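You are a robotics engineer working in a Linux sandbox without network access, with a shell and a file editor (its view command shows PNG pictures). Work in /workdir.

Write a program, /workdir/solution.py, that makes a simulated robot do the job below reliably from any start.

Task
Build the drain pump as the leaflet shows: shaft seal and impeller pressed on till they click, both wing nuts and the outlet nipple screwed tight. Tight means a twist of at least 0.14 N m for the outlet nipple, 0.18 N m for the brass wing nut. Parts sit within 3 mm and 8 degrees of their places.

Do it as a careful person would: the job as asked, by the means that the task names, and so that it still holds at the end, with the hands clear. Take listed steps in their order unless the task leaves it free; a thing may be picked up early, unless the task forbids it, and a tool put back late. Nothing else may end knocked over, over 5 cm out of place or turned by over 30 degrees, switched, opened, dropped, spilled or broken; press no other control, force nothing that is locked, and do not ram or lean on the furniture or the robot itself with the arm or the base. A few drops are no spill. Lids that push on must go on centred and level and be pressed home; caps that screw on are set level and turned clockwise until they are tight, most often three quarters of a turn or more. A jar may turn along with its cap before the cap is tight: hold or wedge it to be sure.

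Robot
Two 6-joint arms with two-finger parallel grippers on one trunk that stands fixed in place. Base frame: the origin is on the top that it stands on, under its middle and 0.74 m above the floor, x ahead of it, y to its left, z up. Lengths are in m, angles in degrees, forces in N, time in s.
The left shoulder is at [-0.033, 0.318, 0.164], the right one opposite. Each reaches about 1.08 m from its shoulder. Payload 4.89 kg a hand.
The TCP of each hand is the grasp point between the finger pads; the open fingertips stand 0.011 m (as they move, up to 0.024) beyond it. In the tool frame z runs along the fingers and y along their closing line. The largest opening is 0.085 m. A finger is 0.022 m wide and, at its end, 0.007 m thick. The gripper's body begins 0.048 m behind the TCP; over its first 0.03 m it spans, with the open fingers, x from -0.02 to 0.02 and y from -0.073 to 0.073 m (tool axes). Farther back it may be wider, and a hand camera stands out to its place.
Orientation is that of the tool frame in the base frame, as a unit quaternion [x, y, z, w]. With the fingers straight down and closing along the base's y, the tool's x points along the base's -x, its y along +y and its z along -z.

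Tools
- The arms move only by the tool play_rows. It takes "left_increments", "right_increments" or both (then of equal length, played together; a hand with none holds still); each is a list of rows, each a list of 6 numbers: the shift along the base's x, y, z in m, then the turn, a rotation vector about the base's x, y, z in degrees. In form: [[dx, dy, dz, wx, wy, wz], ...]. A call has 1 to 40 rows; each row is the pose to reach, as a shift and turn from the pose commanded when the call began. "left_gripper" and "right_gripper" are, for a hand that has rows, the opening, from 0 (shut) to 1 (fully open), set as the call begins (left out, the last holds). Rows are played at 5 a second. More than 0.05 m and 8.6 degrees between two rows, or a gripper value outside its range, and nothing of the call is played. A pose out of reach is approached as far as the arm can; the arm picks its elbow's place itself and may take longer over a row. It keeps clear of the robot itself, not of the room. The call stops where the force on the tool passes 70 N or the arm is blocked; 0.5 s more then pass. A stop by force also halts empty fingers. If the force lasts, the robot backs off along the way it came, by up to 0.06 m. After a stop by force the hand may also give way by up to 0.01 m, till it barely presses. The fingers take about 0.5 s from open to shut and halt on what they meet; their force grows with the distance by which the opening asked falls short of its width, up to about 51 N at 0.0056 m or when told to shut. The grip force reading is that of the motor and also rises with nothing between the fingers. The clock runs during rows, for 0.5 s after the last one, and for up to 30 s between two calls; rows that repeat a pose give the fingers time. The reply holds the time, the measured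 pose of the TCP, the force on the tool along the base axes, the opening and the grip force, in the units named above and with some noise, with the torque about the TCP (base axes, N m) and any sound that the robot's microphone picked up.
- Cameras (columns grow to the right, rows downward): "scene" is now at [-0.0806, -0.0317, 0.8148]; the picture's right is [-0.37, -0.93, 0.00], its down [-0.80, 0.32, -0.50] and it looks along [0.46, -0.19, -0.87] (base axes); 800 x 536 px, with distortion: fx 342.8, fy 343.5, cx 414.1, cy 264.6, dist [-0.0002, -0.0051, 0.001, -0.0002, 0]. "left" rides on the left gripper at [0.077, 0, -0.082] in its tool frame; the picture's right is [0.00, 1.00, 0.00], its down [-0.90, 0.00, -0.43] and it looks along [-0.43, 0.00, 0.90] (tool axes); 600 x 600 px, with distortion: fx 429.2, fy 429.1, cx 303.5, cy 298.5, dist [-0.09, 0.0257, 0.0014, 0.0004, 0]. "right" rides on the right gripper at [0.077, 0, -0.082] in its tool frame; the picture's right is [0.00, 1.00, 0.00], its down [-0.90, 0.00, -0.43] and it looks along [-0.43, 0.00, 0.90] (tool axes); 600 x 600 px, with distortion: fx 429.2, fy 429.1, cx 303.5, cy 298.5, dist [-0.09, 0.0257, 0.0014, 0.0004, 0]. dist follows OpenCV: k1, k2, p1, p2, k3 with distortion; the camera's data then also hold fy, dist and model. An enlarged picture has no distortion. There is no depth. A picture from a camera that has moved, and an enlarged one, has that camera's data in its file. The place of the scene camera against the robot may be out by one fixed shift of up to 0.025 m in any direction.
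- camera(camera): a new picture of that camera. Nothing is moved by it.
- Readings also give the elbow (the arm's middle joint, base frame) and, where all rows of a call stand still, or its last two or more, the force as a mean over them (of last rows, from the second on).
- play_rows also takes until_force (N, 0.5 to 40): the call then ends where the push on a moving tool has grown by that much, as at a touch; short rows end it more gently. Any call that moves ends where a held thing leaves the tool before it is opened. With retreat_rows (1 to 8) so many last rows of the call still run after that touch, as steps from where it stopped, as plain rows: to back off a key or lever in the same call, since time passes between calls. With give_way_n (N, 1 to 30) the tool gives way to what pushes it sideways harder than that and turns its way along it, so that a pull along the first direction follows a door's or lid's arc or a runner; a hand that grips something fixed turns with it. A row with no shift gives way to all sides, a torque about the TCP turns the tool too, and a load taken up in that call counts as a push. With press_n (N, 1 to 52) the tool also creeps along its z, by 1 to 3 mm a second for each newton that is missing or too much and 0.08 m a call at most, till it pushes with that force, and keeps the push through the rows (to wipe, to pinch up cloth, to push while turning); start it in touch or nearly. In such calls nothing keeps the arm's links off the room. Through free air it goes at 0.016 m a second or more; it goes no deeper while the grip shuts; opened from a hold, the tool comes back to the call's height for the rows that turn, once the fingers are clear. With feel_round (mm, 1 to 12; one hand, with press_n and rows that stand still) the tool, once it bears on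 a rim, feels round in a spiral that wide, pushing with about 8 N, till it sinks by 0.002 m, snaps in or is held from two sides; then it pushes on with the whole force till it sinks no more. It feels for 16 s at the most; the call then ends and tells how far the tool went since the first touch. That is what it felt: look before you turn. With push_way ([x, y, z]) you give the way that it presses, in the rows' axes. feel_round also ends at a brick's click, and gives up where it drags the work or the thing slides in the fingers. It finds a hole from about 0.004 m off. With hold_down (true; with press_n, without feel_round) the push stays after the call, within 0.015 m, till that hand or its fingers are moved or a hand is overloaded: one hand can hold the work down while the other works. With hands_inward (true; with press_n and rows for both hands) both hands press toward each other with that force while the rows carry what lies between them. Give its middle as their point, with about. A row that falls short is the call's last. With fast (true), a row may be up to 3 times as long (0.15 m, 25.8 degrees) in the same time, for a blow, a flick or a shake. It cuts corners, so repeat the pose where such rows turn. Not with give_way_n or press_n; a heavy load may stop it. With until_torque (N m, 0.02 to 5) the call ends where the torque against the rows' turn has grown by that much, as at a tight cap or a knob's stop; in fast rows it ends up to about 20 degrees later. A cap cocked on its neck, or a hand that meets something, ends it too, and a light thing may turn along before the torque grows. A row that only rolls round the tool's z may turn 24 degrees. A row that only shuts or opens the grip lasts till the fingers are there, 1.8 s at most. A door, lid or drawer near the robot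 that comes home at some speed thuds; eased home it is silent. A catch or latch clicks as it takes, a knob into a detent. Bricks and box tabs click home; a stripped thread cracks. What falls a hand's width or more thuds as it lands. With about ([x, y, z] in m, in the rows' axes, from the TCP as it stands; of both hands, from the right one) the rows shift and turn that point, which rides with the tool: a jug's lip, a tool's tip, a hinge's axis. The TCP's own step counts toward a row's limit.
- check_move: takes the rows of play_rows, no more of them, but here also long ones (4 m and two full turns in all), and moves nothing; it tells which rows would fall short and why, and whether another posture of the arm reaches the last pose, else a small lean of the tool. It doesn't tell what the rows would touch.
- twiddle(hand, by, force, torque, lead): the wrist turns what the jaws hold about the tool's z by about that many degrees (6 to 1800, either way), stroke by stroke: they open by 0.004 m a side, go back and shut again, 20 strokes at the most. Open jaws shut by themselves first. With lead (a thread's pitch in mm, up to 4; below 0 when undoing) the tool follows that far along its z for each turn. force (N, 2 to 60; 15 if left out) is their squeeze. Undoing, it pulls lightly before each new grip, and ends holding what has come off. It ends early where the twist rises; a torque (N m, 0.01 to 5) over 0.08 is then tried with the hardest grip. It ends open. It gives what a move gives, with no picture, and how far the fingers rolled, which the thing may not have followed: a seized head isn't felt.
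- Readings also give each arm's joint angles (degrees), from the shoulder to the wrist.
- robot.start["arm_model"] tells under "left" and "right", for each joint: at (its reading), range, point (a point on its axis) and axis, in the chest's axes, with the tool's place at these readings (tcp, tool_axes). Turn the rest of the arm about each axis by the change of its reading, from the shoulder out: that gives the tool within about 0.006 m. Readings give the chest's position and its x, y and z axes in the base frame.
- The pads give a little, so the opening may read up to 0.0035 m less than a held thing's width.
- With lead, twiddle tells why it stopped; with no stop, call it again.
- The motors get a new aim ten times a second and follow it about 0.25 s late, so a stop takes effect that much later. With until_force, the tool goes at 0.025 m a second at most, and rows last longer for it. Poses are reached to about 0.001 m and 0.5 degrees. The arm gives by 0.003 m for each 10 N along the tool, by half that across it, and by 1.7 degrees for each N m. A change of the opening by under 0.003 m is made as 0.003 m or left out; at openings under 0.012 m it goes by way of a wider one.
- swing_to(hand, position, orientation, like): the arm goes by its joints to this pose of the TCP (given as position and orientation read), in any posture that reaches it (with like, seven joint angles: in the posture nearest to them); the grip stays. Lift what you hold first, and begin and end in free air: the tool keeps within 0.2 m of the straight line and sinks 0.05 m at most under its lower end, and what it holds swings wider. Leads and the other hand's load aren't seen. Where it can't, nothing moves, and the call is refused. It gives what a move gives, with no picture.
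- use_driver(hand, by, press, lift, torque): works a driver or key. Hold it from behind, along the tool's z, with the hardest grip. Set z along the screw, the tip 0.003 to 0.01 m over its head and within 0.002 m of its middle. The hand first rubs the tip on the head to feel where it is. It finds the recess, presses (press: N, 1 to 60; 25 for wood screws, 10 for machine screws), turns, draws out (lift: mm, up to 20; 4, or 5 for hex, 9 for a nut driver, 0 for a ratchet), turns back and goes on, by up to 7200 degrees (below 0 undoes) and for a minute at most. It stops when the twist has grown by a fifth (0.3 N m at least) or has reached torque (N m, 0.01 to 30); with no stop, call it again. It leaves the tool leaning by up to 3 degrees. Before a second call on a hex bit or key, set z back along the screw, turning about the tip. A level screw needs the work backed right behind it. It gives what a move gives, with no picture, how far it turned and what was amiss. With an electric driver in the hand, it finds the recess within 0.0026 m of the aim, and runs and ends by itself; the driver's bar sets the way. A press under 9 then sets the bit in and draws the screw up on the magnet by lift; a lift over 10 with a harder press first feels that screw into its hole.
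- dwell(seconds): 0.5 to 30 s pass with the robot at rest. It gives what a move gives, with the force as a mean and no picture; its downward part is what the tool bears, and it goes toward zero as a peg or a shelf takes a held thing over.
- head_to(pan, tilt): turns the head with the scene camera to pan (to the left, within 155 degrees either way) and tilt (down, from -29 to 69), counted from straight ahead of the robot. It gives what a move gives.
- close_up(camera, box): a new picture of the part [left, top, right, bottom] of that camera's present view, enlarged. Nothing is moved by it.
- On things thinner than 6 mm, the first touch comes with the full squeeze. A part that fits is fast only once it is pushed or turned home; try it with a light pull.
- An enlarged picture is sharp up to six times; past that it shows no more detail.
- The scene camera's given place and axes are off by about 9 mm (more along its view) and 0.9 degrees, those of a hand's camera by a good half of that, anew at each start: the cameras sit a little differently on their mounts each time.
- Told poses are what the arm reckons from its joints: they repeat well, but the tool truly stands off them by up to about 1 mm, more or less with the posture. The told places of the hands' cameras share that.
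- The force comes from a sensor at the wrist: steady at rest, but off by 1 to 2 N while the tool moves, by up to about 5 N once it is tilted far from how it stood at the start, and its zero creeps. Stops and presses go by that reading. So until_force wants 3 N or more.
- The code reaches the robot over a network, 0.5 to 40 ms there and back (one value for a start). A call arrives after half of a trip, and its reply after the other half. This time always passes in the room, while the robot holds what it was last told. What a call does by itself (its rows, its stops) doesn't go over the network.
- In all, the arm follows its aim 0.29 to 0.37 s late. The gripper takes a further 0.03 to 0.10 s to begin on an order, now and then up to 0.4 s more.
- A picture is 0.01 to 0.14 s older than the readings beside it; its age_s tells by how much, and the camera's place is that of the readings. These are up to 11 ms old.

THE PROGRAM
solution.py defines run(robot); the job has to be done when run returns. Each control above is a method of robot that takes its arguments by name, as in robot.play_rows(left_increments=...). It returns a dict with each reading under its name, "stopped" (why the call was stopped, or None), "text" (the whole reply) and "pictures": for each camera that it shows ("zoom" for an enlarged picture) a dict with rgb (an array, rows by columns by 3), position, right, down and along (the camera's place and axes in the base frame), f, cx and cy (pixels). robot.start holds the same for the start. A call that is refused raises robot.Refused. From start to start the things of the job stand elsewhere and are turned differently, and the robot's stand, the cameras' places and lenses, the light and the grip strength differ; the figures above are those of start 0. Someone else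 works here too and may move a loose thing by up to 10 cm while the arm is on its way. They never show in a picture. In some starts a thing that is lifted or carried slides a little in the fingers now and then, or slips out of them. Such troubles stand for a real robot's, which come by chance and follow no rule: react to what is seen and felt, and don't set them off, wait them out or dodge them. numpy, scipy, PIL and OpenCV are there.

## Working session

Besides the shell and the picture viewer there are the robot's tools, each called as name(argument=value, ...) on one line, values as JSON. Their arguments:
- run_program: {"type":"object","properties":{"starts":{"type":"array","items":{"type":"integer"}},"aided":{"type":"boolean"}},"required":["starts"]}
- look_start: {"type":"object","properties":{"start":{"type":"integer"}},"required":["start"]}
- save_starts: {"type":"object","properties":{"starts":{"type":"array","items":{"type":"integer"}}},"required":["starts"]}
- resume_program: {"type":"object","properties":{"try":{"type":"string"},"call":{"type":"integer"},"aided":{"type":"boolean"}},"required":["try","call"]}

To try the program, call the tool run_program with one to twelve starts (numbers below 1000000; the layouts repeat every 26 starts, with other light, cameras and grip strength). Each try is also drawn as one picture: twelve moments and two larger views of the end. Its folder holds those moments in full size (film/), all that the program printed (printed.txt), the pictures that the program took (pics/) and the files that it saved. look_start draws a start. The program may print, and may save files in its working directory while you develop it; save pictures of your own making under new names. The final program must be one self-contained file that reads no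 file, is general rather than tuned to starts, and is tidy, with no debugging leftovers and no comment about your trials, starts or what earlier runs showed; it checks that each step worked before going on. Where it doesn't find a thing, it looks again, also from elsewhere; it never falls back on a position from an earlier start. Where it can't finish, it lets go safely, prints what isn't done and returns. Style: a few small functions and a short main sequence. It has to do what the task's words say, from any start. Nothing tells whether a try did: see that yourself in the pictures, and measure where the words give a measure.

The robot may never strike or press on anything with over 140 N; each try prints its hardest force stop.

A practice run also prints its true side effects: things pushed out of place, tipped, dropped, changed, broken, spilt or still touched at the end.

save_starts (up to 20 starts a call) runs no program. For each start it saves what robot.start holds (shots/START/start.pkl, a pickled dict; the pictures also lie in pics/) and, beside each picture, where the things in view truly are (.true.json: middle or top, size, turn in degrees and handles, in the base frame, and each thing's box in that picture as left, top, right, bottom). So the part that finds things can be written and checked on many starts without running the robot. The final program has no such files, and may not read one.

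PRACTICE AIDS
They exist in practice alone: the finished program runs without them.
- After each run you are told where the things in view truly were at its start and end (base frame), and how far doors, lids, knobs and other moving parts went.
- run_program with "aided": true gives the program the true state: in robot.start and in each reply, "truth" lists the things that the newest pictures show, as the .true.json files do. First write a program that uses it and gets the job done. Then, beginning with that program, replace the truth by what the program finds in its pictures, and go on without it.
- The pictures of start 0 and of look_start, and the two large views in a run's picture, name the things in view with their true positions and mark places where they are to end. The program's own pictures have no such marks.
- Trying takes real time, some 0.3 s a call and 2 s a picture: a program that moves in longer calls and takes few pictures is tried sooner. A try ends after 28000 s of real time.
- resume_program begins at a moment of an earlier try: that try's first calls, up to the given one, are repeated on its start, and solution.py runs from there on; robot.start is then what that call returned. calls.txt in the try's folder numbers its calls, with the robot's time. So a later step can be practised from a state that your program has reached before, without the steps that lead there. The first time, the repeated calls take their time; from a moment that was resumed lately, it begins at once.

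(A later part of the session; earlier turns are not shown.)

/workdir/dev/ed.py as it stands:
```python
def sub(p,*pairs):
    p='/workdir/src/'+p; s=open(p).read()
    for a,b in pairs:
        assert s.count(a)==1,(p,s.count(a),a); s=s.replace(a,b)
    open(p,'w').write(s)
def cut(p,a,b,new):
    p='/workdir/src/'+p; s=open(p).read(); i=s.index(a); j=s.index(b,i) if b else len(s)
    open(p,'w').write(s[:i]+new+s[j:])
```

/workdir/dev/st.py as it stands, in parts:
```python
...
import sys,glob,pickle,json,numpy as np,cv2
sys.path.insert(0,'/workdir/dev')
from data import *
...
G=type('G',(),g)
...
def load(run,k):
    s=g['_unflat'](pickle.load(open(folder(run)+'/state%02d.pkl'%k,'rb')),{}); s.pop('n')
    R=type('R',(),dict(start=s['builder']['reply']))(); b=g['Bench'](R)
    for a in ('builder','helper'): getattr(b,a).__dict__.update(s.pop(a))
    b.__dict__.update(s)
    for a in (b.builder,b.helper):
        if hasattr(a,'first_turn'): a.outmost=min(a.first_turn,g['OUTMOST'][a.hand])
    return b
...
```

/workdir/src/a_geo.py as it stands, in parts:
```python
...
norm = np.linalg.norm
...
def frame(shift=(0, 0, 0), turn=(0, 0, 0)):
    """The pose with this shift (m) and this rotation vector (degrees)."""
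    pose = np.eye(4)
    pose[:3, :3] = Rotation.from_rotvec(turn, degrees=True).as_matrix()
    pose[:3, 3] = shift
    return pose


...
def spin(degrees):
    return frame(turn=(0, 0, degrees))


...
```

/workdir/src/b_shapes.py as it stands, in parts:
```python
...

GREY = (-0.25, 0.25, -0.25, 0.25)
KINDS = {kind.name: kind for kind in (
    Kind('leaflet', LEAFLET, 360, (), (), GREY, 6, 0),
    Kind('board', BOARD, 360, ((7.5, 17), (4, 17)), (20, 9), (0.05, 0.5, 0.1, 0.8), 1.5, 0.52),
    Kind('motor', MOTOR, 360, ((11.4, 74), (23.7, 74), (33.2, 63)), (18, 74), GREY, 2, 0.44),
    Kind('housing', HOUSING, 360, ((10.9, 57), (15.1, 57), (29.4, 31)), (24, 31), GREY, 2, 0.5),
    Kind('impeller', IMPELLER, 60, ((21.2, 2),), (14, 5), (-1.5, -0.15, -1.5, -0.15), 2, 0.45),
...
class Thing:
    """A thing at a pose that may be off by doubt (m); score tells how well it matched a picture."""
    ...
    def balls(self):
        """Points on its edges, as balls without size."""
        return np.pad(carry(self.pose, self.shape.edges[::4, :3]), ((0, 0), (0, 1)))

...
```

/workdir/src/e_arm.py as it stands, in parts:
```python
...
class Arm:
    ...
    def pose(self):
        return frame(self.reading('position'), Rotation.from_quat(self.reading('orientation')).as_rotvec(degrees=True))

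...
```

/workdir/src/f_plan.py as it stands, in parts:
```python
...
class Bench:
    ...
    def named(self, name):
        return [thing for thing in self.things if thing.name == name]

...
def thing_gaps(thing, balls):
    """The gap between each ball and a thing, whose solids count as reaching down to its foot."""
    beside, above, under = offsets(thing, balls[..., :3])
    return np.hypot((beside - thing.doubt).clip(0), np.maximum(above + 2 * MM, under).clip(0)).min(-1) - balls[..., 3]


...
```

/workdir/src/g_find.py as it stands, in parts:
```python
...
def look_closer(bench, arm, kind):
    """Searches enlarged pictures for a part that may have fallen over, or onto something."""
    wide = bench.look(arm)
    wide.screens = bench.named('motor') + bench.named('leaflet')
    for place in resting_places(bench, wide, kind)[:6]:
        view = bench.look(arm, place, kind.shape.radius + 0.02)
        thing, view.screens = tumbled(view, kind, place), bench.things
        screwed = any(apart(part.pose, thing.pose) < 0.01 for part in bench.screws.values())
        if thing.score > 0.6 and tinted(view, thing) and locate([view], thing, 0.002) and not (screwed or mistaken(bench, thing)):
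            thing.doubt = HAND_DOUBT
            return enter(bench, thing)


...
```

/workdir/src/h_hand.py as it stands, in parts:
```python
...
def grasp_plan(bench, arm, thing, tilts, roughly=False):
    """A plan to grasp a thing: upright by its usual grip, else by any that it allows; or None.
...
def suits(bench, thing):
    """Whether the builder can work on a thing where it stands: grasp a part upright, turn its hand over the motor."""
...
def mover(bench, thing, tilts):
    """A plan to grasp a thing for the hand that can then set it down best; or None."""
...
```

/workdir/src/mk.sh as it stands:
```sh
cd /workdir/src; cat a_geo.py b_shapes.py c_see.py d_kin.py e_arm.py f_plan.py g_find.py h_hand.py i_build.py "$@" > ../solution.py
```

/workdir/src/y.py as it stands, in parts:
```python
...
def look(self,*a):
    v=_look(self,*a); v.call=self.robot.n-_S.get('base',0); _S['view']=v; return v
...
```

View /workdir/v/a.jpg

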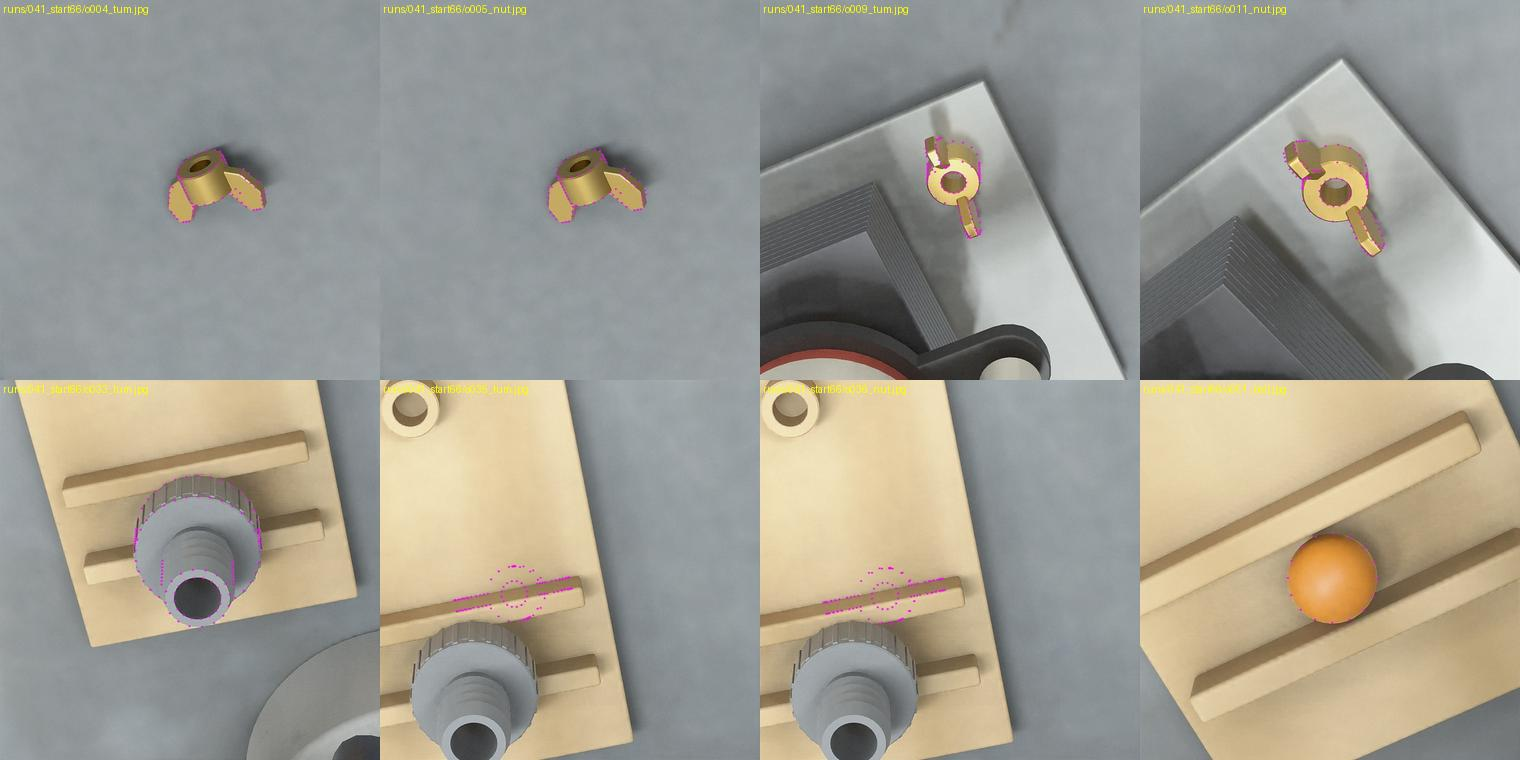

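```bash
cd /workdir && python3 - <<'E'
import sys; sys.path.insert(0,'/workdir/dev')
from ed import *
sub('b_shapes.py',("GREY = (-0.25, 0.25, -0.25, 0.25)\n","GREY, PURE_BRASS = (-0.25, 0.25, -0.25, 0.25), (-0.05, 0.45, 0.47, 1.8)\n"))
sub('g_find.py',("""    wide = bench.look(arm)
    wide.screens = bench.named('motor')""","""    wide, kind = bench.look(arm), kind._replace(tint=PURE_BRASS) if kind.name == 'nut' else kind
    wide.screens = bench.named('motor')"""))
E
cat > dev/feas.py <<'E'
import sys,time; sys.path.insert(0,'/workdir/dev')
from st import *
rng=np.random.default_rng(1)
def pose_for(name,lying,base):
    r={'nut':7.35,'seal':10,'nipple':16.9}.get(name,0)*.001
    return base@G.spin(rng.uniform(0,360))@(G.frame((0,r,r),(90,0,0)) if lying else G.frame())
def sample(b,name,where,lying):
    for _ in range(500):
        if where=='plate': base=b.pump.pose@G.frame((rng.choice([-1,1])*rng.uniform(.038,.066),rng.uniform(-.05,.05),.006))
        elif where=='near': a=rng.uniform(0,360); base=b.pump.pose@G.spin(a)@G.frame((rng.uniform(.07,.14),0,0))
        elif where=='board': base=b.named('board')[0].pose@G.frame((rng.uniform(-.1,.025),rng.uniform(-.034,.034),.009))
        else: base=G.frame(b.ground[rng.integers(len(b.ground))])
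        t=G.Thing(G.KINDS[name],pose_for(name,lying,base),.002); B=t.balls.copy(); B[:,2]+=.0005
        if np.linalg.norm(G.FEET-base[:2,3],axis=1).min()<.13: continue
        if all((G.thing_gaps(G.Thing(o.kind,o.pose),B)>.0005).all() for o in b.things): return t
for spec in sys.argv[1:]:
    name,where,lying=spec.split(','); out=[]; t0=time.time()
    for s in (63,64,65,66,68,70,72,73,74,69):
        for k in range(2):
            b=load('040_start%d'%s,9 if name in('nut','nipple','ball') else 3)
            for t in b.things:
                if t is not b.pump: t.kind=G.KINDS[t.name]; t.shape=t.kind.shape
                if t.name=='board': t.doubt=.002
            b.things.remove(b.named(name)[0])
            t=sample(b,name,where,int(lying)) if b.named('board') or where!='board' else None
            if not t: continue
            b.things.append(t); r='-'
            if G.suits(b,t): r='S'
            else:
                for b.margin in (G.ROOMY,G.TIGHT):
                    p=G.mover(b,t,G.TILTS)
                    if p: r=p.arm.hand[0]; break
                else: r='g' if any(G.grasp_plan(b,a,t,G.TILTS,True) for a in (b.builder,b.helper)) else '-'
            out.append(r)
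    print(spec,''.join(out),'%.0fs'%(time.time()-t0),flush=True)
E
(python3 dev/feas.py nut,plate,0 nut,plate,1 nut,table,1 nut,near,1 nut,near,0 nut,board,0 nut,board,1 > /tmp/f1.txt 2>&1 &  python3 dev/feas.py seal,table,1 seal,plate,0 seal,plate,1 nipple,table,1 nipple,plate,0 ball,plate,0 ball,board,0 impeller,near,0 > /tmp/f2.txt 2>&1; wait); cat /tmp/f1.txt /tmp/f2.txt
```

```text
nut,plate,0 ---r--r-r---r---r--- 6s
nut,plate,1 --------r----------- 3s
nut,table,1 --r---r-rr-r--r--r-r 3s
nut,near,1 ------r-rr-r-------- 3s
nut,near,0 SlSrrrrSrSlr-SSSr-rl 4s
nut,board,0 llrrrrSrSrSSrSSrSrrS 5s
nut,board,1 l-rr--rrr---rrr---rl 4s
seal,table,1 -----r---------rr--r 3s
seal,plate,0 -r-l-Srr-rllll-r--lr 10s
seal,plate,1 ---l-r-------------- 3s
nipple,table,1 --r--r-l-rr----r-lrr 4s
nipple,plate,0 -llS-l-rSSlr-S-r--r- 10s
ball,plate,0 rr-----S---r--rlr--- 25s
ball,board,0 rlrrSrrSSSSSSrSSSSSS 5s
impeller,near,0 llSrSlSSSSSSrS--SrSr 3s
```

```bash
cd /workdir && ls && wc -l src/*.py && cat src/mk.sh && cat dev/fks.sh
```

```text
dev
fake
layouts.py
mont.py
pics
runs
shots
solution.py
src
src_bak_030
src_bak_035
src_bak_036
src_bak_040
start0
tools_show.py
v
    93 src/a_geo.py
   225 src/b_shapes.py
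   253 src/c_see.py
    79 src/d_kin.py
    99 src/e_arm.py
   301 src/f_plan.py
   175 src/g_find.py
   409 src/h_hand.py
   391 src/i_build.py
    22 src/x_dbg.py
    79 src/x_exp.py
   105 src/y.py
    37 src/z.py
  2268 total
cd /workdir/src; cat a_geo.py b_shapes.py c_see.py d_kin.py e_arm.py f_plan.py g_find.py h_hand.py i_build.py "$@" > ../solution.py
cd /workdir; sh dev/fk.sh "$@" > fake/all.txt 2>&1
python3 - <<'P'
import re
t=open('/workdir/fake/all.txt').read()
for b in re.split(r'(?m)^(?=L\d+ )',t)[1:]:
    h=b.split('\n')[0]; print(' '.join(h.split()[:4]),h[h.rfind('} {')+2:],'|',' '.join('%s:%s%s'%(n,a[0],x) for n,a,x in re.findall(r'take (\w+) by (\w+) tilt (\d+)',b)),'|',*sorted(set(re.findall(r'(?:TROUBLE|Gave|CRASH)[^;\n]{0,70}',b))), b[-300:] if 'CRASH' in b else '')
P
```

```bash
cd /workdir && cat src/a_geo.py src/b_shapes.py
```

```text
"""Builds the drain pump from its leaflet: seal, impeller, ring, housing, wing nuts, ball, nipple."""
import contextlib
import copy
import itertools
import re
from typing import NamedTuple

import cv2
import numpy as np
from scipy.linalg import block_diag
from scipy.ndimage import gaussian_filter1d
from scipy.optimize import least_squares
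from scipy.sparse.csgraph import dijkstra
from scipy.spatial import ConvexHull
from scipy.spatial.distance import cdist
from scipy.spatial.transform import Rotation

MM = 0.001
UP = np.array([0.0, 0.0, 1.0])
inv = np.linalg.inv
norm = np.linalg.norm


class Trouble(Exception):
    """A step did not go as it should."""


# ---------------------------------------------------------------- poses (4 x 4 matrices)

def frame(shift=(0, 0, 0), turn=(0, 0, 0)):
    """The pose with this shift (m) and this rotation vector (degrees)."""
    pose = np.eye(4)
    pose[:3, :3] = Rotation.from_rotvec(turn, degrees=True).as_matrix()
    pose[:3, 3] = shift
    return pose


def rise(height):
    return frame((0, 0, height))


def spin(degrees):
    return frame(turn=(0, 0, degrees))


def carry(pose, points):
    return points @ pose[:3, :3].T + pose[:3, 3]


def heading(pose):
    return np.degrees(np.arctan2(pose[1, 0], pose[0, 0]))


def lean(pose):
    return np.degrees(np.arccos(np.clip(pose[2, 2], -1, 1)))


def upright(pose):
    return frame(pose[:3, 3], (0, 0, heading(pose)))


def on_table(pose):
    return frame(pose[:3, 3] * (1, 1, 0), (0, 0, heading(pose)))


def apart(a, b):
    """The distance between two poses, seen from above."""
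    return norm(a[:2, 3] - b[:2, 3])


def difference(start, goal):
    """The row (shift and rotation vector in base axes) that leads from one pose to others."""
    turn = Rotation.from_matrix(goal[..., :3, :3] @ start[:3, :3].T).as_rotvec(degrees=True)
    return np.concatenate([goal[..., :3, 3] - start[:3, 3], turn], -1)


def alike(pose, others, distance, degrees):
    step = difference(pose, others)
    return (norm(step[..., :3], axis=-1) < distance) & (norm(step[..., 3:], axis=-1) < degrees)


def displaced(pose, row):
    moved = frame(turn=row[3:]) @ pose
    moved[:3, 3] = pose[:3, 3] + row[:3]
    return moved


def dot(a, b):
    return (a * b).sum(-1)


DOWN = frame(turn=(180, 0, 0))

# ---------------------------------------------------------------- shapes of the things

def post(r, z0, z1, x=0, y=0):
    return x, y, 0, 0, r, z0, z1


def block(x0, x1, y0, y1, z0, z1):
    return (x0 + x1) / 2, (y0 + y1) / 2, (x1 - x0) / 2, (y1 - y0) / 2, 0, z0, z1


def rim(r, z, x=0, y=0, arc=(0, 360)):
    """Points on a level circle, each with its tangent."""
    count = int(np.clip(2 * r, 16, 48) * (arc[1] - arc[0]) / 360)
    a = np.radians(np.linspace(*arc, count, endpoint=False))
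    return np.c_[x + r * np.cos(a), y + r * np.sin(a), z + 0 * a, -np.sin(a), np.cos(a), 0 * a]


def line(*corners):
    """Points on a chain of straight edges, each with its tangent."""
    parts = []
    for a, b in zip(np.array(corners[:-1], float), np.array(corners[1:], float)):
        points = np.linspace(a, b, int(np.clip(norm(b - a) / 2, 3, 14)) + 2)[1:-1]
        parts.append(np.c_[points, 0 * points + (b - a) / norm(b - a)])
    return np.vstack(parts)


def rectangle(x0, x1, y0, y1, z):
    return line((x0, y0, z), (x1, y0, z), (x1, y1, z), (x0, y1, z), (x0, y0, z))


def on_panel(x, up):
    """A point of the leaflet's slanted sheet."""
    return x, 0.47 * up - 95, 0.89 * up


def hidden(solids, points, eye):
    """Which points have one of the upright solids between them and the eye."""
    x, y, half_x, half_y, r, z0, z1 = solids.T
    way, skin = ((eye - points) / norm(eye - points, axis=1, keepdims=True) + 1e-9)[:, None], 0.4 * MM
    offset = points[:, None] - np.c_[x, y, (z0 + z1) / 2]
    half = np.c_[half_x + r, half_y + r, (z1 - z0) / 2] - skin
    ends = np.stack([(-half - offset) / way, (half - offset) / way])
    near, far = np.maximum(ends.min(0).max(2), 0), ends.max(0).min(2)
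    way, offset = way[..., :2], offset[..., :2]
    middle = -dot(offset, way) / dot(way, way)
    chord = np.sqrt(np.maximum(middle ** 2 - (dot(offset, offset) - (r - skin) ** 2) / dot(way, way), 0))
    chord[:, r == 0] = np.inf
    return (np.minimum(far, middle + chord) > np.maximum(near, middle - chord)).any(1)


class Shape:
    """Edges, round walls and solids of a thing, or its radius as a ball, in mm from the middle of its foot."""

    def __init__(self, edges=(), walls=(), solids=(), ball=0):
        self.ball = ball * MM
        self.edges = np.vstack([np.zeros((0, 6)), *edges]) * [MM, MM, MM, 1, 1, 1]
        self.walls = np.reshape(walls, (-1, 7)) * MM
        self.solids = np.reshape(solids, (-1, 7)) * MM

    @property
    def radius(self):
        return norm(self.edges[:, :2], axis=1).max()

    @property
    def height(self):
        return self.solids[:, 6].max()

    def plus(self, other, place):
        """This shape with another one that stands on it, unturned, at a place."""
        x, y, z = place
        both = Shape()
        both.edges = np.vstack([self.edges, other.edges + (x, y, z, 0, 0, 0)])
        both.walls = np.vstack([self.walls, other.walls + (x, y, 0, 0, 0, z, z)])
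        both.solids = np.vstack([self.solids, other.solids + (x, y, 0, 0, 0, z, z)])
        return both

    def outline(self, eye):
        """The edge points and tangents that an eye at this place of the shape's frame sees."""
        if self.ball:
            axes = np.linalg.svd([eye - self.ball * UP])[2][[1, 2, 0]]
            return (self.edges[:, :3] - self.ball * UP) @ axes + self.ball * UP, self.edges[:, 3:] @ axes
        edges = [self.edges]
        for x, y, _, _, r, z0, z1 in self.walls:
            bearing = np.arctan2(eye[1] - y, eye[0] - x)
            spread = np.arccos(min(r / np.hypot(eye[0] - x, eye[1] - y), 1))
            for a in (bearing - spread, bearing + spread):
                edges.append([(x + r * np.cos(a), y + r * np.sin(a), z, 0, 0, 1) for z in np.linspace(z0, z1, 10)[1:-1]])
        edges = np.vstack(edges)
        edges = edges[~hidden(self.solids, edges[:, :3], eye)]
        return edges[:, :3], edges[:, 3:]


SIDES = (-1, 1)
STUD, OUTLET = 52.4, -56.5
MOTOR = Shape(
    [rim(2.1, 93.7), rim(23.7, 74.2), rim(11.4, 74.2), rim(23.7, 65.4), rectangle(-70, 70, -55, 55, 6),
     line((32, -22, 49.4), (32, 45, 49.4), (-32, 45, 49.4), (-32, -22, 49.4))]
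    + [rim(33.2, z, arc=arc) for z in (59.6, 65.4) for arc in ((20, 160), (200, 340))]
    + [rim(2, 111, s * STUD) for s in SIDES]
    + [rim(11, 65.4, s * STUD, arc=(90 - 90 * s - 90, 90 - 90 * s + 90)) for s in SIDES]
    + [line((s * 32, t * 11, 65.4), (s * STUD, t * 11, 65.4)) for s in SIDES for t in SIDES]
    + [line((s * 21.1, -24, 55.5), (s * 21.1, -52.4, 55.5), (s * 24.2, -52.4, 55.5), (s * 24.2, -24, 55.5))
       for s in SIDES],
    [post(2.95, 75, 93), post(2.9, 66, 99, -STUD), post(2.9, 66, 99, STUD)],
    [block(-70, 70, -55, 55, 0, 6), block(-32, 32, -22, 45, 6, 49.4), block(-24.2, 24.2, -52.4, -22, 6, 55.5),
     post(25, 49, 60), post(33.2, 59.6, 65.4), block(-62, 62, -11, 11, 59.6, 65.4), post(23.7, 65.4, 74.2),
     post(2.9, 74, 93.7), post(2.9, 65, 111, -STUD), post(2.9, 65, 111, STUD)])
SEAL = Shape([rim(10, 0.6), rim(10, 11.7), rim(7.42, 12.4), rim(4.85, 12.4), rim(3.38, 12)],
             [post(10, 0, 12)], [post(10, 0, 12)])
IMPELLER = Shape(
    [rim(21.2, 0), rim(21.2, 2.7), rim(6.55, 13.15)]
    + [line(*carry(spin(a), np.array([(7, s * 1.2, 12.9), (20.9, s * 1.2, 12.9)])))
       for a in range(0, 360, 60) for s in SIDES],
    [], [post(21.2, 0, 2.7), post(6.55, 0, 13.15)])
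RING = Shape([rim(r, z)[::2] for r in (24.2, 29.15) for z in (0.8, 4.4)], [],
             [post(2.5, 0, 4.4, x, y) for x, y in rim(26.7, 0)[::2, :2]])
HOUSING = Shape(
    [rim(29.4, 0), rim(29.4, 31.2), rim(15.1, 57.5), rim(10.85, 57.5),
     rim(12.5, 42, y=OUTLET), rim(9.05, 42, y=OUTLET), rim(16.2, 31.2, y=OUTLET)]
    + [rim(r, z, s * STUD) for r, z in ((8.15, 0), (8.15, 31.2), (3.3, 31.2)) for s in SIDES],
    [post(29.4, 2, 31), post(14.5, 32, 50), post(12.5, 4, 28, y=OUTLET)] + [post(8.15, 2, 31, s * STUD) for s in SIDES],
    [post(29.4, 0, 31.2), post(14.5, 31, 57.5), post(12.5, 0, 42, y=OUTLET), post(16.2, 29, 31.2, y=OUTLET),
     block(-46, 46, -1, 1, 0, 27.6), block(-10, 10, -47, -23, 2, 22)] + [post(8.15, 0, 31.2, s * STUD) for s in SIDES])
WING = (5.9, 10), (10.1, 18.1), (14.4, 18.1), (16, 12.3), (11.3, 3.5)
NUT = Shape(
    [rim(7.35, 0), rim(3.47, 10), rim(7.35, 10, arc=(20, 160)), rim(7.35, 10, arc=(200, 340))]
    + [line(*((s * x, t * 1.5, z) for x, z in WING)) for s in SIDES for t in SIDES],
    [post(7.35, 0, 10)],
    [post(7.35, 0, 10), block(-11.5, 11.5, -1.5, 1.5, 2.2, 10)]
    + [block(x, x + 6.5, -1.5, 1.5, 7, 17) for x in (-15.5, 9)])
BALL = Shape([rim(8, 8)], [], [post(8, 0, 16)], ball=8)
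NIPPLE = Shape([rim(16.9, 0), rim(16.8, 13.8), rim(8.19, 39.9), rim(5.94, 39.9)],
               [post(17, 0, 13.8), post(9.3, 17, 35)], [post(16.8, 0, 13.8), post(8.5, 13, 39.5)])
FINISHED = Shape(solids=[post(15.1, 0, 129), post(9.3, 0, 143, y=OUTLET)]
                 + [post(15.5, 0, 121, s * STUD) for s in SIDES]).plus(MOTOR, (0, 0, 0))
BOARD = Shape([rectangle(-110, 30, -40, 40, 9), rim(7.5, 17), rim(4, 17)], [],
              [block(-110, 30, -40, 40, 0, 9), post(7.5, 9, 17)] + [block(x, x + 6, -34, 34, 9, 19) for x in (-85, -61)])
LEAFLET = Shape(
    [line(on_panel(-x, b), on_panel(x, b)) for x, b in ((210, 0), (203, 94), (203, 182), (203, 268), (210, 297))]
    + [line(on_panel(x, a), on_panel(x, b))
       for x, a, b in ((-210, 0, 297), (-101, 94, 268), (0, 7, 268), (101, 94, 268), (210, 0, 297))],
    [], [block(-210, 210, on_panel(0, b + 33)[1] - 1, 47 if b else 97, 0.89 * b, 0.89 * (b + 33)) for b in range(0, 297, 33)])
PRINT = np.array([[mark == '.' for mark in row] for row in reversed("""
............................
###########.................
............#......#........
......#.....##.....#........
.......................#....
..###....##.....##.....##...
.####..####...........###...
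..###...#####.####..........
........#####...#..#........
.....##............##.....#.
..##............#......#....
..##.....##.....##.....##...
..###....##.....##.....##...
..###....##......###...##...
.................###........
.....##...........#####.....
.....####.........#####.....
.....####.........#####.....
....#####.........#####.....
....######........#####.....""".split())], np.float32)


class Kind(NamedTuple):
    """period: the turn that leaves it as it was (0: round). circles: radius and height (mm) of edges round its axis.
    skin: such a circle on it, where the logarithms of red over green and green over blue lie within tint.
    grain: the pixel (mm) of the search for it. needs: the least score of a match. floor: its usual height."""
    name: str
    shape: Shape
    period: int
    circles: tuple
    skin: tuple
    tint: tuple
    grain: float
    needs: float
    floor: float = 0.0
    count: int = 1


GREY, PURE_BRASS = (-0.25, 0.25, -0.25, 0.25), (-0.05, 0.45, 0.47, 1.8)
KINDS = {kind.name: kind for kind in (
    Kind('leaflet', LEAFLET, 360, (), (), GREY, 6, 0),
    Kind('board', BOARD, 360, ((7.5, 17), (4, 17)), (20, 9), (0.05, 0.5, 0.1, 0.8), 1.5, 0.52),
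    Kind('motor', MOTOR, 360, ((11.4, 74), (23.7, 74), (33.2, 63)), (18, 74), GREY, 2, 0.44),
    Kind('housing', HOUSING, 360, ((10.9, 57), (15.1, 57), (29.4, 31)), (24, 31), GREY, 2, 0.5),
    Kind('impeller', IMPELLER, 60, ((21.2, 2),), (14, 5), (-1.5, -0.15, -1.5, -0.15), 2, 0.45),
    Kind('ring', RING, 0, ((24.3, 2.5), (29.3, 2.5)), (26.8, 4), (0.4, 2, -0.3, 0.5), 2, 0.45, floor=0.019),
    Kind('nipple', NIPPLE, 0, ((5.9, 40), (16.8, 10)), (13, 14), GREY, 1.5, 0.5),
    Kind('ball', BALL, 0, ((8, 8),), (3, 8), (0.3, 1.5, 0.4, 2.5), 2, 0.62),
    Kind('nut', NUT, 180, ((3.5, 10), (7.5, 8)), (7, 8), (-0.05, 0.45, 0.2, 1.8), 1.5, 0.45, count=2),
    Kind('seal', SEAL, 0, ((4.5, 12), (7.6, 12), (10.3, 9)), (7, 12), GREY, 1.2, 0.52))}


class Thing:
    """A thing at a pose that may be off by doubt (m); score tells how well it matched a picture."""

    def __init__(self, kind, pose, doubt=0.0, score=0.0):
        self.kind, self.name, self.shape = kind, kind.name, kind.shape
        self.pose, self.doubt, self.score = pose, doubt, score

    @property
    def middle(self):
        return carry(self.pose, UP * self.shape.edges[:, 2].mean())

    @property
    def balls(self):
        """Points on its edges, as balls without size."""
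        return np.pad(carry(self.pose, self.shape.edges[::4, :3]), ((0, 0), (0, 1)))

    @property
    def bottom(self):
        """The lowest point of its foot or edges."""
        points = carry(self.pose, np.vstack([np.zeros(3), self.shape.edges[:, :3]]))
        return points[points[:, 2].argmin()]

    @property
    def tipped(self):
        return lean(self.pose) > 45

    def at(self, pose):
        twin = copy.copy(self)
        twin.pose = pose
        return twin
```

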